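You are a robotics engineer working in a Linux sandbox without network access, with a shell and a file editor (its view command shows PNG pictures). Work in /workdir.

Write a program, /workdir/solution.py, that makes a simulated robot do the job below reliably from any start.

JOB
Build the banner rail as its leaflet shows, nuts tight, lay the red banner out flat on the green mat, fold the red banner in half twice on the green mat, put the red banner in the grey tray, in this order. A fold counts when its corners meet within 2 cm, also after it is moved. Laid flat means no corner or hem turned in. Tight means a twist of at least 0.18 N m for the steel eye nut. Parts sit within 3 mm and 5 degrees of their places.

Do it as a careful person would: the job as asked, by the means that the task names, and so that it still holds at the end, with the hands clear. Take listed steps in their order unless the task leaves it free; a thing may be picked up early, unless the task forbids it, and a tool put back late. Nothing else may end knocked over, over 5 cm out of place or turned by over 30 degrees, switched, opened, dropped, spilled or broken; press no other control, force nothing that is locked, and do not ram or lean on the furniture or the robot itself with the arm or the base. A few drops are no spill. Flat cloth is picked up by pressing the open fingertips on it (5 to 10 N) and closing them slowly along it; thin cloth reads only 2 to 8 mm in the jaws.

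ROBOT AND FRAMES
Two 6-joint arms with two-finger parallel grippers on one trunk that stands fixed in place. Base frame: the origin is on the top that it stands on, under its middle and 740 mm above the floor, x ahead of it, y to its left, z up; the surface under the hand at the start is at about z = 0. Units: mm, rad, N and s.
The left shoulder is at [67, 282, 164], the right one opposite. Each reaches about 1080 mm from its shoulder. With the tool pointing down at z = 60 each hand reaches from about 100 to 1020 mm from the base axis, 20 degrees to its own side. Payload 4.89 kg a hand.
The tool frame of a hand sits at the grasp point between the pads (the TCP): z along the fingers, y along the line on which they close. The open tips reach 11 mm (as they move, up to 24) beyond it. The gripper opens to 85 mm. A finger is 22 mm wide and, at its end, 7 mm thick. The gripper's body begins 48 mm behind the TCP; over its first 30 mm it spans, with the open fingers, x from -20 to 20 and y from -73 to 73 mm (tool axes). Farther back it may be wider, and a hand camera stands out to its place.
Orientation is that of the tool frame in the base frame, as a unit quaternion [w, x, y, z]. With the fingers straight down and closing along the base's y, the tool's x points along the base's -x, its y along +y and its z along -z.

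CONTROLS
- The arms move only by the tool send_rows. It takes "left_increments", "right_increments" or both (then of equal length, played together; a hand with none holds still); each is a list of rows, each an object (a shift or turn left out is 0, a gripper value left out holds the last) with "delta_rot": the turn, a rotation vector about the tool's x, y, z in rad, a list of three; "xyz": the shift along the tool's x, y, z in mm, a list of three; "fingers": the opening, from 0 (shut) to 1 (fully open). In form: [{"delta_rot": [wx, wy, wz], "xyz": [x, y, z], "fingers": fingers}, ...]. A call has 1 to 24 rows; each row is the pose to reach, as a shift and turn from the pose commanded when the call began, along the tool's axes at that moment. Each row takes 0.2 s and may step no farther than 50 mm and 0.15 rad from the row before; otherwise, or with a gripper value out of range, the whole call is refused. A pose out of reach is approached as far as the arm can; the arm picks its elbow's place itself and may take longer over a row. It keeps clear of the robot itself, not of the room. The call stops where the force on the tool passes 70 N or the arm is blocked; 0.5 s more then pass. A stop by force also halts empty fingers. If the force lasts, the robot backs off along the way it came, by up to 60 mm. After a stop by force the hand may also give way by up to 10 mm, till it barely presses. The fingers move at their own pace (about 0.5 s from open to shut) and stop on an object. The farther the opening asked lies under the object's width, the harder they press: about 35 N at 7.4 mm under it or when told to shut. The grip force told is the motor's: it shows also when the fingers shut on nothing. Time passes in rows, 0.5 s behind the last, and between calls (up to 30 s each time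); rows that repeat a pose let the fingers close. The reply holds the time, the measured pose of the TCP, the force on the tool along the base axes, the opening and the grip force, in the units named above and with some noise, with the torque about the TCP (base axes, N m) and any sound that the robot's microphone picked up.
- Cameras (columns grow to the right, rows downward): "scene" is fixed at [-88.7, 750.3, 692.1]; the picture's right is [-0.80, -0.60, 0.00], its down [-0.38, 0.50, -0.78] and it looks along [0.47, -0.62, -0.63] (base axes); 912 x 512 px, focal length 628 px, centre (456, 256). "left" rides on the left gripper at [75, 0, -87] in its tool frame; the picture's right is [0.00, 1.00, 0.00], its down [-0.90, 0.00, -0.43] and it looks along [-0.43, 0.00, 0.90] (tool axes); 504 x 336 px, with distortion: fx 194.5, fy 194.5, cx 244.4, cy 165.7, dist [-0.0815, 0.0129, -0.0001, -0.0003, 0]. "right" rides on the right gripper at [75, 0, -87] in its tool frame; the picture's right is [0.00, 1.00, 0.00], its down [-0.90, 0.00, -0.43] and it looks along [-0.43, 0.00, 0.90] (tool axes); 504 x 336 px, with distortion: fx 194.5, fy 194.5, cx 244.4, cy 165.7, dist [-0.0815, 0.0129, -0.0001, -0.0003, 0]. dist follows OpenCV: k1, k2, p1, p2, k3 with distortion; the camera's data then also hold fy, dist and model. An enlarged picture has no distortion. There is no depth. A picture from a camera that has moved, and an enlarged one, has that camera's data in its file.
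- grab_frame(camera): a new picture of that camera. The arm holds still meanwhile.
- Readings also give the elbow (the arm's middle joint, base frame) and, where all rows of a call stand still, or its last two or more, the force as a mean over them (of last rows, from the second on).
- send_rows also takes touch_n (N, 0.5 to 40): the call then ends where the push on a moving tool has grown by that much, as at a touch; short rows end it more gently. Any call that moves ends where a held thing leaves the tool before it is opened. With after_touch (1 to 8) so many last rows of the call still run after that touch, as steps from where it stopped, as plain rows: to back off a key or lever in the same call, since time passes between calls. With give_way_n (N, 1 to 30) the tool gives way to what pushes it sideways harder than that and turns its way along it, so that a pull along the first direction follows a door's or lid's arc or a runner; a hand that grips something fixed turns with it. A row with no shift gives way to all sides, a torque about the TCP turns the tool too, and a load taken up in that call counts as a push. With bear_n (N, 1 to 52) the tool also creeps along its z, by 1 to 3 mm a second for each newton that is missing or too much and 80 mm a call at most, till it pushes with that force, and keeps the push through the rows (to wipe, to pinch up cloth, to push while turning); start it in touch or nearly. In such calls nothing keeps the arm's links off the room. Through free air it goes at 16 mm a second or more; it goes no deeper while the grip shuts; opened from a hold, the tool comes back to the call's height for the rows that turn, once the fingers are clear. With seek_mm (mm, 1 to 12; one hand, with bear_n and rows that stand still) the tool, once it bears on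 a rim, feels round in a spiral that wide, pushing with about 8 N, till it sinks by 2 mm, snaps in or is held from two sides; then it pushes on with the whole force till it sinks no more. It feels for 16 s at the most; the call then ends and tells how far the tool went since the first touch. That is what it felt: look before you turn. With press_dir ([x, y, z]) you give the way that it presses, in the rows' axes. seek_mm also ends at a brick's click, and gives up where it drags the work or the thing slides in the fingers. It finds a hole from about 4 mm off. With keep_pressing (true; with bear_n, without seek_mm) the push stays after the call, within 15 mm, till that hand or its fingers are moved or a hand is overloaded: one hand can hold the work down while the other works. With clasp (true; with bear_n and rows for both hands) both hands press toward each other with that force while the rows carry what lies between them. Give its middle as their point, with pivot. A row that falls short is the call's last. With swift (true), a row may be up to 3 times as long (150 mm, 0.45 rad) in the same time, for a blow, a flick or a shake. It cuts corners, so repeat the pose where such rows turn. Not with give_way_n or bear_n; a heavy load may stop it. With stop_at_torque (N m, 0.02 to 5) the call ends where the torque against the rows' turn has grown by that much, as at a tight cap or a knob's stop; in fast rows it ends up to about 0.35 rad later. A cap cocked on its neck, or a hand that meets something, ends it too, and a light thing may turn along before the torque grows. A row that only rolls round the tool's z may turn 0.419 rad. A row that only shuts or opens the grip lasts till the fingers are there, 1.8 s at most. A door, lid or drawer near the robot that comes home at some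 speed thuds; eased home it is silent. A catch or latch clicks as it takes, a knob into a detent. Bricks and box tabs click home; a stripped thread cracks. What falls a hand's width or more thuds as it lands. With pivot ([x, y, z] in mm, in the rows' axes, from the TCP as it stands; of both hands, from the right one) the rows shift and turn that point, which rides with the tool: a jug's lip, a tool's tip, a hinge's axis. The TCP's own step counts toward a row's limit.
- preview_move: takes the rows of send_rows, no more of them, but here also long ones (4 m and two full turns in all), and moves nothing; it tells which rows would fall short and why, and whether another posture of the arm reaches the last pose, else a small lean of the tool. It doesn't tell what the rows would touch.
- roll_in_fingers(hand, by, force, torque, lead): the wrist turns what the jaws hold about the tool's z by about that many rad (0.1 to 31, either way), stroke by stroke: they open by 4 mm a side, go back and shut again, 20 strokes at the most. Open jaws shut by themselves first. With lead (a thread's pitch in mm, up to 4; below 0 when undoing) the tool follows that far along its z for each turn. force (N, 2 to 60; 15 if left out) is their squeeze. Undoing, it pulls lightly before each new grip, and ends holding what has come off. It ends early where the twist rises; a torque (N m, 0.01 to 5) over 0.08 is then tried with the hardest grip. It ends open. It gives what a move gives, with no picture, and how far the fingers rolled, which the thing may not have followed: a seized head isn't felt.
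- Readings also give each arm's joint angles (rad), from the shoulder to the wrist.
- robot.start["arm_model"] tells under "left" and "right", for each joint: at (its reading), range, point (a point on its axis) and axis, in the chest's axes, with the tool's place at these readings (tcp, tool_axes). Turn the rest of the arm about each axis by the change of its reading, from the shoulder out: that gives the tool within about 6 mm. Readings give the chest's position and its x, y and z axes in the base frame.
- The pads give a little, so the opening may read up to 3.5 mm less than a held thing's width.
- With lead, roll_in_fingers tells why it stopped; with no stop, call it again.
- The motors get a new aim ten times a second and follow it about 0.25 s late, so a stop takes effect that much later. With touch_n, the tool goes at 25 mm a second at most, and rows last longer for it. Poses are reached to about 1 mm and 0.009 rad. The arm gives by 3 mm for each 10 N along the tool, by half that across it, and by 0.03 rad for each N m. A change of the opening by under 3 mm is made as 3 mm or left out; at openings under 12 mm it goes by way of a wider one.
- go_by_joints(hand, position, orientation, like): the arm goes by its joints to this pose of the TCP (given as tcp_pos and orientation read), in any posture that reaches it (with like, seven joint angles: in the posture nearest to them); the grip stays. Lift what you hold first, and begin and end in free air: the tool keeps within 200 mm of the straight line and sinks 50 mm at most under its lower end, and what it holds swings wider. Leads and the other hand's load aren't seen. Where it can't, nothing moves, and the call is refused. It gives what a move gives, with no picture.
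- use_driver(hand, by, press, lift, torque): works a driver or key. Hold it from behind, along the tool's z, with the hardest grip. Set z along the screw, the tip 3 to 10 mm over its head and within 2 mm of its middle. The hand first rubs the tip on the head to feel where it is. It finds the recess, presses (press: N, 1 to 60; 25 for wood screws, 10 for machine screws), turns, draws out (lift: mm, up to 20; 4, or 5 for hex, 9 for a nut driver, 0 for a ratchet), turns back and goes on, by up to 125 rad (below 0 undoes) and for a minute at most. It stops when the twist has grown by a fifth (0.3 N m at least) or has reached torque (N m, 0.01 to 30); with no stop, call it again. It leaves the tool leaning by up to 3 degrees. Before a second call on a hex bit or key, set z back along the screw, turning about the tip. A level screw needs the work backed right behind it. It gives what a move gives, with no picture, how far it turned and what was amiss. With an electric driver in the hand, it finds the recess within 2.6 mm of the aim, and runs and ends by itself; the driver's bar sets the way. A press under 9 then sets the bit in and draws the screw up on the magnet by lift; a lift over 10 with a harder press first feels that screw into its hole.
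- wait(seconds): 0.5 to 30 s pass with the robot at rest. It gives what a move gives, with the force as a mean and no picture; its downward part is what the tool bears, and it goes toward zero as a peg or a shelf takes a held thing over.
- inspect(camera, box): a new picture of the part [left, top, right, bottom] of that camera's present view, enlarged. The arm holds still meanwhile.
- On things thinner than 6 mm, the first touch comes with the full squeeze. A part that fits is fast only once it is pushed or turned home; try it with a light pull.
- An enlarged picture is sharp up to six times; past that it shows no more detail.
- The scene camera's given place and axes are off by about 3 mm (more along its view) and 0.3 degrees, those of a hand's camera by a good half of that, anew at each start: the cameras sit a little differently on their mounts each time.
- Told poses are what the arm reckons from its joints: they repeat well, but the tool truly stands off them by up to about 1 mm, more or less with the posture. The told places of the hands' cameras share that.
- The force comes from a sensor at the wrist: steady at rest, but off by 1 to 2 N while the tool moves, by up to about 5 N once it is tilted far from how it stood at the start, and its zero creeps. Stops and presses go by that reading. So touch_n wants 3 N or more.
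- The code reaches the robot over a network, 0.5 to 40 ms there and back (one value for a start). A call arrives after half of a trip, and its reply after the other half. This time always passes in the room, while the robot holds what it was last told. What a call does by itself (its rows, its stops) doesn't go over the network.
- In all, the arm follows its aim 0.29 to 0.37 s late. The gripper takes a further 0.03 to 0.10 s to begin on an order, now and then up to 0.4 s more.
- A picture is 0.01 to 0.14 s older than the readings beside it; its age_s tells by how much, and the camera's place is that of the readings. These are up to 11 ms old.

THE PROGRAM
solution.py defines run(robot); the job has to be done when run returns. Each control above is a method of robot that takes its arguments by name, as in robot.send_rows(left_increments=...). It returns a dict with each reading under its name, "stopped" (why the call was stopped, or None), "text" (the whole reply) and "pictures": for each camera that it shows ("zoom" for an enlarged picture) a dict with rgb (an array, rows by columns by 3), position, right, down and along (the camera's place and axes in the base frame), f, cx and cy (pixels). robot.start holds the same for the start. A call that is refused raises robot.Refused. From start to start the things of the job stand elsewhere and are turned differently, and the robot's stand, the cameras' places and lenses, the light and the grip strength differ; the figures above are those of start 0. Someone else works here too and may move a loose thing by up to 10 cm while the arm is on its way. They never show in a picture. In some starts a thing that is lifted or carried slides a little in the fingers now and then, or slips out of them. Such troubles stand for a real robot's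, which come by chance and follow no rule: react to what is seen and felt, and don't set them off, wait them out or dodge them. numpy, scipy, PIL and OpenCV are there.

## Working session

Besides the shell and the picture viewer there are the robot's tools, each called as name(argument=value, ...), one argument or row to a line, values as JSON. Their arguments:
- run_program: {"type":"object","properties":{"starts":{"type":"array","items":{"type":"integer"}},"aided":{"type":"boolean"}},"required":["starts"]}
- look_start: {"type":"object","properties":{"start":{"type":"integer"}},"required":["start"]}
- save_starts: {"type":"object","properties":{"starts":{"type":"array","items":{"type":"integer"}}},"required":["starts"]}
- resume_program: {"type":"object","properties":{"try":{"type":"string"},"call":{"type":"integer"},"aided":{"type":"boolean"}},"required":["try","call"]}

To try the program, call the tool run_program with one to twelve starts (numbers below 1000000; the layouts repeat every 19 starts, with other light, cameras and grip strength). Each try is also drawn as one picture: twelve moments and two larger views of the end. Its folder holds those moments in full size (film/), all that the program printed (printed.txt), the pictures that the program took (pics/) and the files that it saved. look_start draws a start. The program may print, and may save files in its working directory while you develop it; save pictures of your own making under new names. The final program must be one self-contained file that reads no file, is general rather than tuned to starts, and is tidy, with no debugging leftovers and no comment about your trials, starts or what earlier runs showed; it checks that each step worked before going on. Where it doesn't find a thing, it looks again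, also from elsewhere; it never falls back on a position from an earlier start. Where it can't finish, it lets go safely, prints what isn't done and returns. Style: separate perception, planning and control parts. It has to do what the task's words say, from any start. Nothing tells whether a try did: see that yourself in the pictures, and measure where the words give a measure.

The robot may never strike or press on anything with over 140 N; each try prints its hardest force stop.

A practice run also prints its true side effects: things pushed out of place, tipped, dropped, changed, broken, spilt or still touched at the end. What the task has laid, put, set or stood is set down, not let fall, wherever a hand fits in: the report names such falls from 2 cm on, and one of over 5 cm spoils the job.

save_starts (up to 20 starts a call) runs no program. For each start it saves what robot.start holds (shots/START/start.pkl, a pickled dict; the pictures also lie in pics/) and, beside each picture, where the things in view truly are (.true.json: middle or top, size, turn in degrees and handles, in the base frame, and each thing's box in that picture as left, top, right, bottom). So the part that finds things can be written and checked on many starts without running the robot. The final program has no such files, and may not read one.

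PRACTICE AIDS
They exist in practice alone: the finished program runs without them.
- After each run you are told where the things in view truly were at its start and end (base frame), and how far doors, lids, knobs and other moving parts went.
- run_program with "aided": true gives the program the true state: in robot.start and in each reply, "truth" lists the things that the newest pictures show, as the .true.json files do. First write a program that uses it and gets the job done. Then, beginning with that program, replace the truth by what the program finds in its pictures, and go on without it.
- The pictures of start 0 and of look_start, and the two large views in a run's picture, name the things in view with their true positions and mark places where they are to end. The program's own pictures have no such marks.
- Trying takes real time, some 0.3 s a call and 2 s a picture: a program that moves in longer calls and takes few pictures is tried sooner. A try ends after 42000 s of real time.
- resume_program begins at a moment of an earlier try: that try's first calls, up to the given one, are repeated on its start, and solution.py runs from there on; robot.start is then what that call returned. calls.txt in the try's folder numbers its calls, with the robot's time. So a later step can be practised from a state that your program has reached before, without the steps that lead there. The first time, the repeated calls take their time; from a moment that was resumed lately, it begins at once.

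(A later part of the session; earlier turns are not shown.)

```bash
cd /workdir; cat src/70_cloth.py
```

```text
# ======================================================================================
# Control: handling cloth
# ======================================================================================

SURVEY_HALF = vec(200, 340)
LOOKOUTS = ((400, -480), (250, -100), (480, 100))


class Fingers:
    """Looks at the banner, pinches it up, carries it, lets it go and slides it."""

    def __init__(self, arms, eyes, scene):
        self.arms, self.eyes, self.scene = arms, eyes, scene

    def standby(self, hand):
        return at_height(on_mat(self.scene.mat, 30, SIDE[hand] * 440), 280), tool(ahead_of(self.scene.mat))

    def look_over(self, xy, height=370.0):
        """Takes the right hand high above a place, and the left one out of its way."""
        arms, mat = self.arms, self.scene.mat
        away = xy - ARM_BASE["right"]
        xy = ARM_BASE["right"] + unit(away) * np.clip(norm(away), 290, 750)
        if arms.position("left")[1] < xy[1] + 120 or norm(arms.position("left") - arms.position("right")) < 300:
            aside = aloft("right", at_height(on_mat(mat, -60, -190), 230), ahead_of(mat))
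            arms.travel({"left": self.standby("left"), "right": aside}, 140, opening=44)
        arms.travel({"left": self.standby("left"), "right": (at_height(xy, height), tool(ahead_of(mat)))}, 140, opening=44)

    def survey(self):
        """The banner as the right hand sees it from above."""
        mat = self.scene.mat
        self.look_over(on_mat(mat, -20, 0))
        cloth = find_cloth(self.eyes.area("right", mat.xy, SURVEY_HALF), mat, mat.xy, SURVEY_HALF)
        if cloth and not cloth.cut_off:
            return cloth
        for lookout in (None,) + LOOKOUTS:
            if lookout:
                self.look_over(vec(*lookout))
            cloth = find_cloth(self.eyes.whole("right"), mat, mat.xy, vec(400, 700), 2.5)
            if cloth:
                self.look_over(vec(cloth.centre[0] + 30, min(cloth.centre[1], mat.xy[1] + 120)))
                return find_cloth(self.eyes.area("right", cloth.centre, 290), mat, cloth.centre, 290) or cloth
        raise Failed("the banner is not to be seen")

    def tips(self, hand):
        position, axes = self.arms.aim[hand]
        return position + TIP_REACH * axes[:, 2]

    def holds(self, hand):
        return self.arms.width(hand) > 0.4

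    def carry(self, stages, **options):
        """Follows stages with cloth in the hands that they name."""
        self.arms.follow(stages, **options)
        for hand in HANDS:
            goals = [stage[hand][0] for stage in stages if hand in stage]
            if goals and not self.holds(hand):
                raise Mishap(f"the banner slipped out of the {hand} hand")
            if goals:
                self.arms.expect_at(hand, goals[-1], 15.0)

    def rise(self, hands, height, step=30):
        self.arms.follow([{hand: (self.arms.position(hand) + height * UP,) for hand in hands}], step=step)

    def come_down(self, touches, cloth, thickness):
        """Brings the open fingertips just above the cloth, once it is seen to lie where it lay."""
        over, low = {}, {}
        for touch in touches:
            axes = touch.axes
            contact = at_height(touch.spot, MAT_TOP) - finger_reach(touch.opening) * axes[:, 2]
            back = (thickness + 11 * abs(axes[2, 0])) / -axes[2, 2]
            over[touch.hand], low[touch.hand] = (contact - 80 * axes[:, 2], axes), (contact - back * axes[:, 2],)
        idle = other(touches[0].hand)
        if idle not in over and self.arms.width(idle) > 20:
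            over[idle] = self.standby(idle)
        self.arms.travel(over, 130, opening=touches[0].opening)
        if cloth:
            self.expect_unmoved(touches[-1], cloth, 1.5 * thickness)
        self.arms.follow([low], step=30)

    def expect_unmoved(self, touch, cloth, slack):
        """Compares what a hand sees round its spot with the cloth as it was seen before."""
        near = find_cloth(self.eyes.area(touch.hand, touch.spot, 100), self.scene.mat, touch.spot, 100, 2.0)
        if near:
            depths = cloth.depth(near.plan.xy[near.plan.seen])
            if np.mean(np.where(near.mask[near.plan.seen], depths < -slack, depths > slack)) < 0.06:
                return
        raise Mishap("the banner is no longer where it was seen")

    def press(self, strokes, force, gap):
        """Presses on the cloth, gap below the fingertips, and runs {hand: [(level shift, opening)]} on it."""
        tracks = {}
        for hand, stroke in strokes.items():
            position, axes = self.arms.aim[hand]
            tracks[hand] = [(position, axes, None)] * (3 + math.ceil(gap / 3)) + [
                (position + at_height(shift, 0), axes, opening) for shift, opening in stroke]
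        self.arms.play(tracks, bear_n=force)

    def pinch(self, pinches, cloth, thickness, least=0.4):
        """Pinches the cloth up a little; puts it back and says so if a hand has nothing, or the last too little."""
        self.come_down(pinches, cloth, thickness)
        count, strokes = max(3, round(pinches[0].opening / 15)), {}
        for pinch in pinches:
            shares = [0] * (pinch.lead > 0) + [k / count for k in range(1, count + 1)] + [1]
            strokes[pinch.hand] = [(pinch.inward * (pinch.lead + share * pinch.drift * pinch.opening / 2),
                                    pinch.opening * (1 - share)) for share in shares]
        self.press(strokes, 7.0, thickness)
        self.rise(strokes, 25, 13)
        caught = all(map(self.holds, strokes)) and self.arms.width(pinches[-1].hand) > least
        if not caught:
            self.rise(strokes, -20, 20)
            self.unpinch(pinches)
        return caught

    def unpinch(self, pinches, extra=0.0):
        """Sets the fingertips down and spreads the ridge between them, the outer one going further by extra."""
        self.press({pinch.hand: [(-pinch.inward * share * (pinch.drift * pinch.opening / 2 + extra), pinch.opening * share)
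                                 for share in (1 / 3, 2 / 3, 1, 1)] for pinch in pinches}, 5.0, 6.0)
        self.rise([pinch.hand for pinch in pinches], 60)

    def draw_off(self, stage):
        """Eases the jaws and takes them off the cloth by way of a stage, which lays the held ridge down."""
        self.arms.follow([{hand: (None, None, 18) for hand in stage}, stage,
                          {hand: (position + 50 * UP,) for hand, (position, _) in stage.items()}], step=25)

    def slide(self, slides, cloth=None):
        """Presses on the banner and moves it over the mat."""
        self.come_down(slides, cloth, 6.0)
        count = int(np.clip(math.ceil(max(norm(slide.shift) for slide in slides) / 12), 2, 18))
        self.press({slide.hand: [(slide.shift * k / count, None) for k in range(1, count + 1)] for slide in slides}, 8.0, 6.0)
        self.rise([slide.hand for slide in slides], 40)

    def recover(self):
        """After a mishap: lays what is still held on the mat, and draws the hands up and out."""
        arms, mat = self.arms, self.scene.mat
        holding = [hand for hand in HANDS if 0.4 < arms.width(hand) < 16]
        if holding:
            spread = 130 if len(holding) > 1 else 190
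            yaws = {hand: split_yaw(arms.aim[hand][1])[0] for hand in holding}
            lift = {hand: aloft(hand, at_height(self.tips(hand), max(self.tips(hand)[2], 110)), yaws[hand]) for hand in holding}
            over, down = ({hand: aloft(hand, at_height(on_mat(mat, 30, SIDE[hand] * spread), height), yaws[hand])
                           for hand in holding} for height in (110, 22))
            arms.follow([lift, over, down], step=40)
        arms.follow([{hand: (None, None, 44) for hand in HANDS}])
        clear = {}
        for hand in HANDS:
            position = arms.position(hand)
            away = position[:2] - ARM_BASE[hand]
            clear[hand] = (at_height(ARM_BASE[hand] + unit(away) * max(norm(away), 270), max(position[2], 130)),)
        arms.follow([clear])


class Spreader:
    """Opens the banner.

    Hung from one corner it trails the opposite one. Laid by these two it shows a third, which has a
    long hem in common with the first; laid by that hem it opens. What is left is slid out.
    """

    def __init__(self, arms, eyes, scene, fingers):
        self.arms, self.eyes, self.scene, self.fingers = arms, eyes, scene, fingers
        self.misses, self.hem_lays, self.held_side, self.slides = 0, 0, 0.0, 0
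        self.pulled_side = self.bunch = None

    def improve(self, sheet):
        """Takes one step toward a flat banner."""
        if not (self.smooth(sheet) or self.by_hem(sheet.cloth)):
            self.by_corners(sheet.cloth)

    def smooth(self, sheet):
        """Opens a corner that is turned under, or pulls out slack; tells whether the banner was fit for it."""
        if self.slides >= 6 or not sheet.is_open():
            return False
        self.slides += 1
        if max(sheet.gaps) >= EAR_GAP and self.slides % 3:
            slides = scrape_slides(sheet, int(np.argmax(sheet.gaps)), self.scene)
            if slides:
                self.fingers.slide(slides[:1], sheet.cloth)
                self.fingers.slide(slides[1:])
                return True
        self.pulled_side, slides = stretch_slides(sheet, self.scene, self.pulled_side)
        if slides:
            self.fingers.slide(slides, sheet.cloth)
        return bool(slides)

    def pinch(self, pinches, cloth, thickness):
        caught = self.fingers.pinch(pinches, cloth, thickness)
        self.misses = 0 if caught else self.misses + 1
        if not caught:
            raise Mishap("the fingers did not get the banner")

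    def by_hem(self, cloth):
        """Lays the banner by the ends of a long hem; tells whether it had one worth taking."""
        if self.misses > 1 or self.hem_lays >= (3 if cloth.area > 0.85 * BANNER_SIZE.prod() else 1):
            return False
        for a, b, side in sorted(long_hems(cloth, self.scene.mat), key=lambda hem: (2 * self.held_side + 1) * hem[2]):
            pinches = [leg_pinch(hand, cloth, tip, [leg_toward(tip, partner.xy, 0.9)], self.scene, 6 * self.misses)
                       for hand, tip, partner in (("left", a, b), ("right", b, a))]
            if all(pinches) and (side != self.held_side or cloth.area > 0.9 * BANNER_SIZE.prod()):
                self.pinch(pinches, cloth, 7)
                self.hem_lays += 1
                self.lay_by_hem(pinches, side)
                return True
        return False

    def by_corners(self, cloth):
        """Hangs the banner from its likeliest corner, lays it by a diagonal and, if it can, goes on to a hem."""
        first, front = self.take_first_corner(cloth)
        self.hem_lays, self.held_side, self.bunch = 0, 0.0, None
        self.draw_out(first, cloth.centre)
        second = self.take_opposite_corner()
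        if second is None:
            self.bunch = self.fingers.tips("right")[:2]
            return self.let_go_of(first)
        self.lay([second, first], 1, 215, (-150, 120), 440, 0)
        self.fingers.unpinch([second], 20)
        third = self.take_next_corner(first, front)
        if third is None:
            return self.fingers.unpinch([first], 20)
        self.lay_by_hem([third, first], -1)

    def take_first_corner(self, cloth):
        """Returns the right hand's pinch and the face that it holds."""
        options = corner_pinches(cloth, self.scene, self.bunch)[:2]
        if self.misses >= len(options):
            options += filter(lambda option: option[0], [(heap_pinch("right", cloth, self.scene), None)])
        if not options:
            return self.fetch_back(cloth)
        pinch, front = options[self.misses % len(options)]
        self.pinch([pinch], cloth, 14)
        return pinch, front

    def fetch_back(self, cloth):
        """Has the left hand take a banner that lies beyond the right one's reach; it is then laid on the mat."""
        pinch = heap_pinch("left", cloth, self.scene)
        if pinch is None:
            raise Failed("the banner lies out of reach")
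        self.pinch([pinch], cloth, 14)
        raise Mishap("the banner lay beyond the right hand's reach")

    def draw_out(self, pinch, middle):
        """Lifts the banner until it hangs free, and draws it along the mat as it comes down."""
        mat = self.scene.mat
        change, top = pinch.turn_to_partner(mat), on_mat(mat, 0, 220)
        stages = [{"right": aloft("right", at_height(xy, height), pinch.yaw - change * share)}
                  for xy, height, share in ((middle, 200, 2 / 3), ((middle + top) / 2, 400, 1 / 3), (top, 490, 0))]
        self.fingers.carry(stages[:2] + [{**stages[2], "rows": 5}, {"rows": 3}], step=60, swing=0.3)
        self.fingers.carry([{"right": aloft("right", at_height(on_mat(mat, 0, left), height), pinch.yaw)}
                            for left, height in ((195, 470), (-30, 270), (-240, 75))], step=45)

    def let_go_of(self, pinch):
        self.arms.follow([{"right": aloft("right", at_height(self.fingers.tips("right"), 18), pinch.yaw)},
                          {"right": (None, None, 44), "rows": 2}], step=30)

    def look_from_left(self, middle, half):
        mat = self.scene.mat
        self.arms.travel({"left": (at_height(on_mat(mat, -25, 120), 310), tool(ahead_of(mat)))}, 200, opening=44)
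        if not self.fingers.holds("right"):
            raise Mishap("the banner slipped out of the right hand")
        return find_cloth(self.eyes.area("left", middle, half), mat, middle, half)

    def take_opposite_corner(self):
        """Pinches the trailing end with the left hand."""
        held = self.fingers.tips("right")
        for attempt in range(3):
            cloth = self.look_from_left(on_mat(self.scene.mat, 0, 110), vec(170, 230))
            tips = [tip for tip in (cloth.tips() if cloth else []) if norm(tip.xy - held[:2]) > 270]
            if not tips:
                return None
            tip = max(tips, key=lambda tip: norm(tip.xy - held[:2]) + 12 * cornerness(tip))
            toward = unit(held[:2] - tip.xy)
            legs = sorted(tip.legs, key=lambda leg: -min(leg.length, 80) - 20 * leg.along @ toward)
            pinch = leg_pinch("left", cloth, tip, legs, self.scene, 6 * attempt)
            if pinch and self.fingers.pinch([pinch], cloth, 9):
                pinch.pull_along(toward)
                return pinch
        return None

    def take_next_corner(self, first, front):
        """Pinches, with the left hand, a corner on top that has a long hem in common with the right hand's."""
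        mat, held = self.scene.mat, self.fingers.tips("right")[:2]
        for attempt in range(2):
            cloth = self.look_from_left(on_mat(mat, -10, 40), vec(190, 260))
            tips = [tip for tip in (cloth.tips() if cloth else []) if 330 < norm(tip.xy - held) < 445
                    and (held - tip.xy) @ direction(ahead_of(mat)) > 100 and leg_toward(tip, held, 0.85)]
            tip = max(tips, key=cornerness, default=None)
            if tip is None or cornerness(tip) < 0 or tip.front != front:
                return None
            pinch = leg_pinch("left", cloth, tip, [leg_toward(tip, held, 0.85)], self.scene, 6 * attempt)
            if pinch and self.fingers.pinch([pinch], cloth, 7):
                first.slant = math.pi / 2 * round(first.slant / (math.pi / 2) + 0.5)
                return pinch
        return None

    def lay_by_hem(self, pinches, side):
        self.held_side, self.slides = side, 0
        self.lay(pinches, side, 250, (-165, 140) if side > 0 else (185, -108), 375, 45)
        self.fingers.unpinch(pinches, 20)

    def abreast(self, pinches, ahead, left, gap, height):
        """A stage with both hands side by side over the mat."""
        spots = {hand: on_mat(self.scene.mat, ahead, left + SIDE[hand] * gap / 2) for hand in HANDS}
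        return {pinch.hand: aloft(pinch.hand, at_height(spots[pinch.hand], height), pinch.yaw) for pinch in pinches}

    def tauten(self, stage_for, gap, longest):
        """Widens the gap between the hands until the cloth pulls; returns the gap."""
        arms, way = self.arms, at_height(self.scene.mat.basis[0], 0)
        slack = arms.force("right") - arms.force("left")
        while gap < longest:
            pull = (arms.force("right") - arms.force("left") - slack) @ way / 2
            if pull > 0.9:
                return gap - min(10.0, 2 * pull)
            gap = min(longest, gap + (20 if pull < 0.4 else 10))
            self.fingers.carry([stage_for(gap), {}, {}])
        return gap

    def lay(self, pinches, way, depth, course, longest, left):
        """Lifts the banner by two pinches until it hangs by depth, and draws it over the mat as it comes down."""
        mat, (start, end) = self.scene.mat, course
        tips = {hand: self.fingers.tips(hand) for hand in HANDS}
        gap = min(longest, norm(tips["left"] - tips["right"]))
        changes = {pinch.hand: pinch.turn_to_partner(mat) for pinch in pinches}
        stages = []
        for share, height in ((0.3, 0.5 * depth), (0.65, 0.9 * depth), (1.0, depth + 45)):
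            stages.append({})
            for pinch in pinches:
                goal = on_mat(mat, start, left + SIDE[pinch.hand] * gap / 2)
                xy = goal + (1 - share) * (tips[pinch.hand][:2] - goal)
                yaw = pinch.yaw - (1 - share) * changes[pinch.hand]
                stages[-1][pinch.hand] = aloft(pinch.hand, at_height(xy, height), yaw)
        self.fingers.carry(stages + [{"rows": 3}], step=45)
        gap = self.tauten(lambda gap: self.abreast(pinches, start, left, gap, depth + 45), gap, longest)
        stages = [self.abreast(pinches, start + way * ahead, left, gap - 8 * (height < 50), height)
                  for ahead, height in descent(depth, abs(end - start))]
        last = {"rows": 2}
        for pinch in pinches:
            spot = on_mat(mat, end, left + SIDE[pinch.hand] * (gap / 2 - 20))
            axes = stance(pinch.hand, [spot, spot - pinch.inward * 42], pinch.yaw, pinch.opening, self.scene)
            axes = aloft(pinch.hand, at_height(spot, 0), pinch.yaw)[1] if axes is None else axes
            last[pinch.hand] = by_tips(at_height(spot, MAT_TOP + 7 + 11 * abs(axes[2, 0])), axes)
        self.fingers.carry(stages + [last], step=42)


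class Folder:
    """Folds the banner by lifting it at the line of the fold and drawing it down over the mat."""

    FOLD_OPENING, SKEW, OFFSET = 76, 0, 4

    def __init__(self, arms, scene, fingers):
        self.arms, self.scene, self.fingers = arms, scene, fingers
        self.misses = 0

    def held_at(self, pinches, middle, height, way, tilt):
        """A stage with the held line square to the way, and the hands leaning that way by tilt."""
        line = pinches[0].spot - pinches[1].spot
        turned, stage = wrap(heading(across(way)) - heading(line), math.pi), {}
        for pinch in pinches:
            spot = middle + direction(heading(line) + turned) * SIDE[pinch.hand] * norm(line) / 2
            axes = leaned(turn(UP * turned) @ pinch.axes, heading(way), tilt)
            stage[pinch.hand] = in_reach(pinch.hand, at_height(spot, height), axes)
        return stage

    def take(self, pinches, cloth, thickness, least):
        caught = self.fingers.pinch(pinches, cloth, thickness, least if self.misses < 2 else 0.4)
        self.misses = 0 if caught else self.misses + 1
        if not caught:
            raise Mishap("the fingers did not get all layers of the banner")

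    def drape(self, pinches, way, depth, start, end):
        """Lets the banner hang from the held line, and draws it along from start to end as it comes down."""
        stages = [{pinch.hand: (self.arms.aim[pinch.hand][0] + UP * 0.5 * depth,) for pinch in pinches},
                  self.held_at(pinches, start, depth + 24, way, 0.3)]
        stages += [self.held_at(pinches, start + unit(end - start) * ahead, height, way, tilt)
                   for (ahead, height), tilt in zip(descent(depth, norm(end - start)), (0.35, 0.35, 0.35, 0.6))]
        self.fingers.carry(stages + [self.held_at(pinches, end, 12, way, 0.6)], step=30)
        self.fingers.draw_off(self.held_at(pinches, end + 35 * way, 28, way, 0.6))

    def first_fold(self, sheet):
        """Halves the long sides; tells whether the line of the fold was in reach."""
        mat, (far_left, near_left, near_right, far_right) = self.scene.mat, sheet.corners
        ends = [(far_left + far_right) / 2, (near_left + near_right) / 2]
        pinches = fold_pinches(ends, (10, 10), (0.1, -0.1), 50, self.scene)
        if pinches:
            self.take(pinches, sheet.cloth, 6, 0.4)
            self.drape(pinches, mat.basis[0], 200, on_mat(mat, 5 - self.SKEW / 2, -115), on_mat(mat, 5 + self.SKEW / 2, 160))
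        return bool(pinches)

    def second_fold(self, sheet):
        """Halves it the other way; the hems land beyond the mat, whose edge opens any that turn under."""
        mat, (far_left, near_left, near_right, far_right) = self.scene.mat, sheet.corners
        ends = [(far_left + near_left) / 2, (far_right + near_right) / 2 + self.OFFSET * unit(far_right - near_right)]
        pinches = fold_pinches(ends, (20, 22 + 5 * self.misses), (-0.2, -0.2), self.FOLD_OPENING, self.scene)
        if pinches:
            self.take(pinches, sheet.cloth, 10, 3.1)
            self.drape(pinches, -direction(ahead_of(mat)), 120, on_mat(mat, 225, -55), on_mat(mat, 5, -55))
        return bool(pinches)


class Stower:
    """Draws the folded banner by its last fold over the tray's rim and lays it down inside."""

    GRIP = (56, 10)

    def __init__(self, arms, eyes, scene, fingers):
        self.arms, self.eyes, self.scene, self.fingers = arms, eyes, scene, fingers

    def find_tray(self):
        scene = self.scene
        for guess in [scene.tray or beside(scene.mat)] + [Box(xy, ahead_of(scene.mat), TRAY_SIZE) for xy in LOOKOUTS]:
            self.fingers.look_over(guess.xy + (40, 0), 340)
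            scene.tray = find_tray(self.eyes.whole("right"), guess, vec(240, 200))
            if scene.tray:
                return
        raise Failed("the grey tray was not found")

    def stow(self, sheet):
        """Tells whether the folded banner was in reach."""
        fingers, scene = self.fingers, self.scene
        self.find_tray()
        pinch = spine_pinch(sheet, scene, *self.GRIP)
        if pinch is None:
            return False
        if not fingers.pinch([pinch], sheet.cloth, 14):
            raise Mishap("the fingers did not get the folded banner")

        def held_at(xy, height, share=1.0):
            yaw = pinch.yaw + share * wrap(heading(scene.tray.basis[1]) - heading(pinch.inward))
            return {"right": aloft("right", at_height(xy, height), yaw)}

        here, before = fingers.tips("right")[:2], scene.tray.point(0, TRAY_SIZE[1] / 2 + 55)
        if scene.tray.outside(here) > 110:
            aside = here + across(-pinch.inward) * 70 * (pinch.inward @ scene.tray.basis[1] < 0.7) - pinch.inward * 15
            fingers.carry([held_at(aside, 40, 0.35), held_at((aside + before) / 2, 48, 0.8), held_at(before, 62)], step=30)
        else:
            fingers.carry([held_at(here, 62)], step=30)
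        scene.tray = find_tray(self.eyes.whole("right"), scene.tray, 120) or scene.tray
        course = [(side, height) for side, height in ((166, 62), (100, 70), (30, 55), (-45, 22), (-45, 16))
                  if side <= scene.tray.local(fingers.tips("right"))[1] + 20 or side < 0]
        fingers.carry([held_at(scene.tray.point(0, side), height) for side, height in course], step=25)
        fingers.draw_off(held_at(scene.tray.point(0, -65), 34))
        return True

    def survey(self):
        """The banner in the tray, or None if it is not seen there."""
        tray = self.scene.tray
        self.fingers.look_over(tray.xy + (50, 0), 300)
        view = self.eyes.area("right", tray.xy, 200)
        tray = self.scene.tray = find_tray(view, tray, 60) or tray
        cloth = find_cloth(view, self.scene.mat, tray.xy, 200, z=TRAY_FLOOR + 5)
        return cloth if cloth and not cloth.cut_off else None


class BannerJob:
    """Looks at the banner again and again, and does what its state calls for."""

    LEFT_TO_DO = ("laying the banner flat", "folding it", "folding it", "putting it in the tray")

    def __init__(self, arms, eyes, scene):
        self.scene, self.fingers = scene, Fingers(arms, eyes, scene)
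        self.spreader = Spreader(arms, eyes, scene, self.fingers)
        self.folder = Folder(arms, scene, self.fingers)
        self.stower = Stower(arms, eyes, scene, self.fingers)
        self.stage = 0  # seen so far, in this order: 1 flat, 2 halved, 3 quartered

    def do(self):
        for _ in range(45):
            try:
                if self.step():
                    return
            except Mishap as mishap:
                print("trying again:", mishap)
                self.fingers.recover()
        raise Failed(self.LEFT_TO_DO[self.stage] + " did not succeed")

    def step(self):
        """Tells whether the banner lies folded in the tray afterwards."""
        mat = self.scene.mat
        sheet = Sheet(self.fingers.survey(), mat)
        on_the_mat = sheet.lies_on(mat, 8)
        if sheet.is_quartered() and (self.stage == 3 or self.stage == 2 and on_the_mat):
            self.stage = 3
            if self.stower.stow(sheet):
                return self.is_stowed()
        elif sheet.is_halved() and (self.stage == 2 or self.stage == 1 and on_the_mat):
            self.stage = 2
            if self.folder.second_fold(sheet):
                return False
        elif sheet.is_flat() and on_the_mat:
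            self.stage = 1
            if self.folder.first_fold(sheet):
                return False
        self.stage = 0
        self.spreader.improve(sheet)
        return False

    def is_stowed(self):
        cloth = self.stower.survey()
        sheet = cloth and Sheet(cloth, self.scene.tray)
        return bool(sheet) and sheet.is_quartered() and sheet.lies_on(self.scene.tray, 0)
```

```bash
cd /workdir; cat src/45_pinches.py src/50_arms.py
```

```text
# ======================================================================================
# Planning: where to pinch the banner and how to bring it down
# ======================================================================================

TIP_REACH = finger_reach(0)
NEAREST_REACH = 195.0
SIDE = {"left": 1.0, "right": -1.0}


class Pinch:
    """Where open jaws are set on the cloth; inward runs from the outer finger to the inner one.

    The hand first moves inward by lead, and as the jaws close by drift times half the opening: with 1 the
    inner finger stays put. The cloth that is to be pulled taut leaves the jaws at the angle slant from inward.
    """

    def __init__(self, hand, spot, inward, yaw, axes, opening, drift):
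        self.hand, self.spot, self.inward, self.yaw, self.axes = hand, np.asarray(spot, float), inward, yaw, axes
        self.opening, self.drift, self.lead, self.slant = opening, drift, 0.0, 0.0

    def pull_along(self, way):
        self.slant = wrap(heading(way) - heading(self.inward))

    def turn_to_partner(self, mat):
        """Turns so that the pull runs along the mat toward the other hand; returns the angle turned by."""
        change = wrap(ahead_of(mat) - self.slant) - self.yaw
        self.yaw, self.inward = self.yaw + change, direction(heading(self.inward) + change)
        return change


def on_mat(mat, ahead, left):
    return mat.point(left, -ahead)


def ahead_of(mat):
    return mat.angle - math.pi / 2


def by_tips(tips, axes):
    """The pose at which the shut fingertips are at this point."""
    return tips - TIP_REACH * axes[:, 2], axes


def in_reach(hand, tips, axes):
    """A pose in the air; near its own base the hand has to lean away from it."""
    away = heading(tips[:2] - ARM_BASE[hand])
    for lean in np.arange(0, 0.9, 0.02):
        pose = by_tips(tips, leaned(axes, away, lean))
        if norm((pose[0] - WRIST_TO_TCP * pose[1][:, 2])[:2] - ARM_BASE[hand]) > 278:
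            break
    return pose


def aloft(hand, tips, yaw):
    return in_reach(hand, tips, tool(yaw))


def stance(hand, spots, yaw, opening, scene, lean=0.0):
    """Axes with which both fingertips can stand on each spot, leaning as little off lean as can be; or None."""
    for change in (0, 0.12, -0.12, 0.24, -0.24, 0.36, -0.36, 0.48, -0.48, 0.6, -0.6):
        poses = [by_tips(at_height(spot, MAT_TOP), tool(yaw, lean + change)) for spot in spots]
        if all(reach_margin(hand, *pose) > 4 and norm(pose[0][:2] - ARM_BASE[hand]) > NEAREST_REACH
               and scene.hand_room(*pose, opening) > 8 and abs(wrist_roll(hand, *pose)) < 2.9 for pose in poses):
            return poses[0][1]
    return None


def pinch_at(hand, spot, inward, scene, opening=44.0, drift=1.0):
    """A pinch whose inner finger is the one that normally faces the other hand, or None if out of reach."""
    for way in heading(inward) + vec(0, 0.13, -0.13, 0.26, -0.26):
        yaw = way + SIDE[hand] * math.pi / 2
        axes = stance(hand, [spot, spot + direction(way) * drift * opening / 2], yaw, opening, scene)
        if axes is not None:
            facing = arm_heading(hand, at_height(spot, 0), axes)
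            return Pinch(hand, spot, direction(way), facing + wrap(yaw - facing), axes, opening, drift)
    return None


def leg_pinch(hand, cloth, tip, legs, scene, further=0.0):
    """A pinch that closes along a hem beside a tip, on the first of these legs that is in reach."""
    for leg in legs:
        spot = tip.xy + leg.along * (40 + further + np.clip(1.4 * tip.gap - 20, 0, 25)) + leg.normal * 10
        depth = np.mean(cloth.depth([spot + leg.along * step for step in (-10, 0, 26)]))
        pinch = pinch_at(hand, spot + leg.normal * np.clip(10 - depth, -6, 8), leg.along, scene)
        if pinch:
            return pinch
    return None


def corner_pinches(cloth, scene, bunch=None):
    """Pinches for the right hand, each with the face that it holds; the likeliest right-handed corner first.

    Tips near the bunch, a place where a pinch took several layers, come last.
    """
    options = []
    for tip in cloth.tips():
        pinch = leg_pinch("right", cloth, tip, [leg for leg in tip.legs[::-1] if leg.length > 0], scene)
        if pinch:
            pinch.pull_along(tip.inward)
            jut = min(norm(tip.xy - cloth.centre), 170)
            bunched = bunch is not None and norm(pinch.spot - bunch) < 100
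            options.append((cornerness(tip) + jut / 25 + 2 * cloth.handedness(tip) - 10 * bunched, pinch, tip.front))
    return [option[1:] for option in sorted(options, key=lambda option: -option[0])]


def heap_pinch(hand, cloth, scene):
    """A wide pinch as near to the middle of the cloth as is in reach, or None."""
    depths = np.where(cloth.mask, cloth.depths, 0)
    while depths.max() > 8:
        spot = cloth.plan.xy[np.unravel_index(depths.argmax(), depths.shape)]
        for angle in (1.6, 0.8, 2.4, 0.0, 3.1):
            pinch = pinch_at(hand, spot, direction(angle), scene, 70.0, 0.0)
            if pinch:
                return pinch
        depths[np.linalg.norm(cloth.plan.xy - spot, axis=-1) < 35] = 0
    return None


def leg_toward(tip, point, agreement):
    """The straight edge of a tip that runs toward a point, or None."""
    leg = max(tip.legs, key=lambda leg: leg.along @ (point - tip.xy))
    return leg if leg.length >= 54 and leg.along @ unit(point - tip.xy) > agreement else None


def long_hems(cloth, mat):
    """Pairs of corners, left and right, with a long hem between them, each with the side it lies on (1: far)."""
    corners, hems = [tip for tip in cloth.tips() if cornerness(tip) > 0.8], []
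    for a in corners:
        for b in corners:
            span = b.xy - a.xy
            if -span @ mat.basis[0] > 0.6 * norm(span) and -40 < norm(span) - BANNER_SIZE[0] < 25:
                legs = leg_toward(a, b.xy, 0.93), leg_toward(b, a.xy, 0.93)
                if all(legs) and legs[0].normal @ legs[1].normal > 0:
                    hems.append((a, b, -np.sign(legs[0].normal @ across(span))))
    return hems


def descent(depth, run):
    """How far on and how high the fingertips go to draw out cloth that hangs by depth, its hem trailing at once."""
    return [(0.0, depth + 14), (18.0, depth - 4), (50.0, depth - 24), (run - 22, 28.0)]


def fold_pinches(ends, insets, leans, opening, scene):
    """Pinches at both ends of a line, closing across it; all but the opening are given for left and right."""
    pinches = []
    for hand, end, opposite, inset, lean in zip(HANDS, ends, ends[::-1], insets, leans):
        inward = unit(opposite - end)
        yaw = heading(inward if lean < 0 else -inward)
        axes = stance(hand, [end + inward * inset], yaw, opening, scene, lean)
        if axes is None:
            return None
        pinches.append(Pinch(hand, end + inward * inset, across(inward), yaw, axes, opening, 0.0))
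    return pinches


def spine_pinch(sheet, scene, opening=56.0, lead=10.0):
    """A pinch over the middle of the last fold, which faces the robot or the right; None if out of reach."""
    ends = max(((sheet.corners[k - 1], sheet.corners[k]) for k in range(4) if sheet.sides[k] > sheet.sides.mean()),
               key=lambda ends: across(ends[1] - ends[0]).sum())
    inward = across(unit(ends[1] - ends[0]))
    pinch = pinch_at("right", np.mean(ends, 0) + inward * (opening / 2 - lead - 3), inward, scene, opening)
    if pinch:
        pinch.lead = lead
    return pinch


# ======================================================================================
# Planning: sliding the open banner over the mat
# ======================================================================================

# Fingertips that press on the cloth at spot and move by shift.
Slide = namedtuple("Slide", "hand spot shift axes opening")


def slide_between(hands, start, end, scene, opening=30.0):
    """A slide for the first of these hands that reaches both places, or None."""
    for hand in hands:
        for yaw in ahead_of(scene.mat) - SIDE[hand] * vec(0, 1.57, 0.8, -0.8, -1.57):
            axes = stance(hand, [start, end], yaw, opening, scene)
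            if axes is not None:
                return Slide(hand, start, end - start, axes, opening)
    return None


def scrape_slides(sheet, index, scene):
    """Two slides that take a corner which is turned under out past the mat's edge and back, so that it catches there."""
    corner, ear = sheet.corners[index], 1.41 * sheet.gaps[index]
    hands = HANDS if index < 2 else HANDS[::-1]
    for behind, beside in ((index ^ 1, 3 - index), (3 - index, index ^ 1)):
        out, inward = unit(corner - sheet.corners[behind]), unit(sheet.corners[beside] - corner)
        steps = np.arange(0, 200, 2.0)
        track = corner + steps[:, None] * out
        past, free = scene.mat.outside(track), np.logical_and.accumulate(scene.ground_room(track) > -4)
        usable = free & (past > ear + 8) & (past < ear + 22)
        if usable.any():
            shift = out * steps[usable].max()
            near, far = corner - out * (ear + 30) + inward * 40, sheet.corners[behind] + shift + out * 45 + inward * 35
            slides = [slide_between(hands, near, near + shift, scene), slide_between(hands, far, far - shift - 5 * out, scene)]
            if all(slides):
                return slides
    return None


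def wrists_apart(left, right):
    """Whether two hands that slide together keep clear of each other."""
    return all(norm(at_height(left.spot - right.spot + share * (left.shift - right.shift), 0)
                    - (WRIST_TO_TCP + TIP_REACH) * (left.axes[:, 2] - right.axes[:, 2])) > 195 for share in (0, 1))


def stretch_slides(sheet, scene, avoid):
    """The side to pull, and slides for both hands that draw it out from the opposite one and keep all on the mat."""
    options = []
    for side in range(4):
        a, b, c, d = np.roll(sheet.corners, 1 - side, 0)
        along, (length, depth) = unit(c - d), np.roll(BANNER_SIZE, side)
        out = -across(along)
        for pull in range(6, 140, 12):
            ends = [(c + d) / 2 + out * (pull + depth) + along * way * length / 2 for way in (-1, 1)]
            overhang = scene.mat.outside(ends + [c + out * pull, d + out * pull]).max()
            cost = (abs(norm(c - d) - length) + sheet.dents[side - 2] + 3 * max(0.0, overhang + 6) + 0.1 * pull
                    + 10 * (side % 2) + 15 * (side == avoid))
            insets = [26 * (along - out), -26 * (along + out)]
            moves = [(corner + inset, end + inset) for corner, end, inset in zip((a, b), ends, insets)]
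            options.append((cost, side, sorted(moves, key=lambda move: -move[0] @ (0.5, 1))))
    for _, side, moves in sorted(options, key=lambda option: option[0])[:20]:
        slides = [slide_between([hand], *move, scene) for hand, move in zip(HANDS, moves)]
        if all(slides) and wrists_apart(*slides):
            return side, slides
    return None, None

# ======================================================================================
# Control: the two arms
# ======================================================================================

class Arms:
    """Moves the hands to poses in the base frame and keeps the newest readings."""

    ROWS = 24
    GIVE = 0.4  # mm for each newton along the tool

    def __init__(self, robot):
        self.robot = robot
        self.state = robot.start
        self.leaflet = None
        self.aim = {hand: (self.position(hand), self.axes(hand)) for hand in HANDS}

    def call(self, control, **arguments):
        try:
            reply = getattr(self.robot, control)(**arguments)
        except self.robot.Refused as refusal:
            raise Mishap(f"the robot refused {control}: {refusal}") from refusal
        if "left_tcp_pos" in reply:
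            self.state = reply
        return reply

    def position(self, hand):
        return np.array(self.state[hand + "_tcp_pos"], float)

    def axes(self, hand):
        w, x, y, z = self.state[hand + "_orientation"]
        return Rotation.from_quat([x, y, z, w]).as_matrix()

    def width(self, hand):
        return float(self.state[hand + "_width"])

    def force(self, hand):
        return np.array(self.state.get(hand + "_mean force", self.state[hand + "_ft_force"]), float)

    def joints(self, hand):
        return np.array(self.state[hand + "_joint angles"], float)

    def rows(self, hand, poses):
        """The rows for poses (position, axes, opening or None), counted from the commanded pose."""
        p0, r0 = self.aim[hand]
        return [{"xyz": (r0.T @ (p - p0)).tolist(), "delta_rot": rotvec_of(r0.T @ r).tolist(),
                 **({} if opening is None else {"fingers": float(np.clip(opening / 85.0, 0, 1))})}
                for p, r, opening in poses]

    def note_aim(self, hand, asked, stopped, pressing):
        """Keeps track of the commanded pose, which stops and presses move away from the pose asked."""
        (p, r), force = (self.position(hand), self.axes(hand)), self.force(hand)
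        if stopped or norm(p - asked[0]) > 2.5 + self.GIVE * norm(force) + 100 * pressing:
            asked = (p, r)
        if pressing:
            self.aim[hand] = (asked[0] + r[:, 2] * ((p - self.GIVE * force - asked[0]) @ r[:, 2]), asked[1])
        else:
            trust = 0.25 * (norm(force) < 2.5)
            self.aim[hand] = (asked[0] + trust * (p - asked[0]), asked[1] @ turn(trust * rotvec_of(asked[1].T @ r)))

    def play(self, tracks, **options):
        """Runs equally long lists of (position, axes, opening or None), one pose a row."""
        for first in range(0, len(next(iter(tracks.values()))), self.ROWS):
            parts = {hand: poses[first:first + self.ROWS] for hand, poses in tracks.items()}
            reply = self.call("send_rows", **{hand + "_increments": self.rows(hand, poses)
                                              for hand, poses in parts.items()}, **options)
            for hand, poses in parts.items():
                self.note_aim(hand, poses[-1], reply["stopped"], "bear_n" in options)
            if reply["stopped"] or any(norm(self.aim[hand][0] - poses[-1][0]) > 2 for hand, poses in parts.items()):
                break
        return reply

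    def follow(self, stages, step=48.0, swing=0.145, **options):
        """Passes through stages, each {hand: (position, axes, opening)}; None keeps a value."""
        hands = [hand for hand in HANDS if any(hand in stage for stage in stages)]
        now = dict(self.aim)
        tracks = {hand: [] for hand in hands}
        for stage in stages:
            legs = {}
            for hand in hands:
                p0, r0 = now[hand]
                p, r, opening = (tuple(stage.get(hand, ())) + (None,) * 3)[:3]
                now[hand] = (p0 if p is None else np.asarray(p, float), r0 if r is None else r)
                legs[hand] = (p0, r0, now[hand][0] - p0, rotvec_of(r0.T @ now[hand][1]), opening)
            pace = stage.get("step", step)
            count = max([stage.get("rows", 1)] + [
                math.ceil(max(norm(leg[2]) / pace, norm(leg[3]) / swing) - 1e-6) for leg in legs.values()])
            for hand, (p0, r0, shift, rotation, opening) in legs.items():
                tracks[hand] += [(p0 + shift * k / count, r0 @ turn(rotation * k / count), opening)
                                 for k in range(1, count + 1)]
        if max([step] + [stage.get("step", 0) for stage in stages]) > 50 or swing > 0.15:
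            options["swift"] = True
        return self.play(tracks, **options)

    def move(self, hand, position=None, axes=None, opening=None, **options):
        return self.follow([{hand: (position, axes, opening)}], **options)

    def shift(self, hand, offset, opening=None, **options):
        return self.move(hand, self.aim[hand][0] + offset, None, opening, **options)

    def roll(self, hand, angle, pace, **options):
        """Turns a hand about its own axis, by pace a row."""
        (p, r), count = self.aim[hand], max(2, math.ceil(abs(angle) / pace))
        return self.play({hand: [(p, r @ turn(UP * angle * k / count), None) for k in range(1, count + 1)]}, **options)

    def route(self, hand, goal, clearance):
        return plan_route(hand, self.aim[hand], goal, clearance, self.leaflet)

    def travel(self, goals, clearance=140.0, step=90.0, swing=0.3, opening=None):
        """Takes hands to {hand: (position, axes)} in arcs, no lower than clearance on the way."""
        routes = {hand: self.route(hand, goal, clearance) for hand, goal in goals.items()}
        costs = {hand: np.cumsum([0.0] + [
            max(norm(b[0] - a[0]) / step, norm(rotvec_of(a[1].T @ b[1])) / swing, 1e-4)
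            for a, b in zip(route, route[1:])]) for hand, route in routes.items()}
        count = math.ceil(max(cost[-1] for cost in costs.values()) + 0.8)
        shares = np.cumsum([0.6] + [1.0] * (count - 2) + [0.6])[:count]
        tracks = {}
        for hand, route in routes.items():
            marks = np.interp(shares / shares[-1] * costs[hand][-1], costs[hand], np.arange(len(route)))
            tracks[hand] = []
            for mark in marks:
                k = min(int(mark), len(route) - 2)
                (p0, r0), (p1, r1), part = route[k], route[k + 1], mark - k
                tracks[hand].append((p0 + (p1 - p0) * part, r0 @ turn(rotvec_of(r0.T @ r1) * part), opening))
        self.play(tracks, **({"swift": True} if step > 48 or swing > 0.145 else {}))
        for hand, goal in goals.items():
            self.expect_at(hand, goal[0])

    def expect_at(self, hand, position, tolerance=10.0):
        if norm(self.position(hand) - position) > tolerance:
            raise Mishap(f"the {hand} hand did not get where it was sent")

    def can_follow(self, hand, poses):
        rows = self.rows(hand, [(p, r, None) for p, r in poses])
        return self.call("preview_move", **{hand + "_increments": rows})["text"].startswith("every row")
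```

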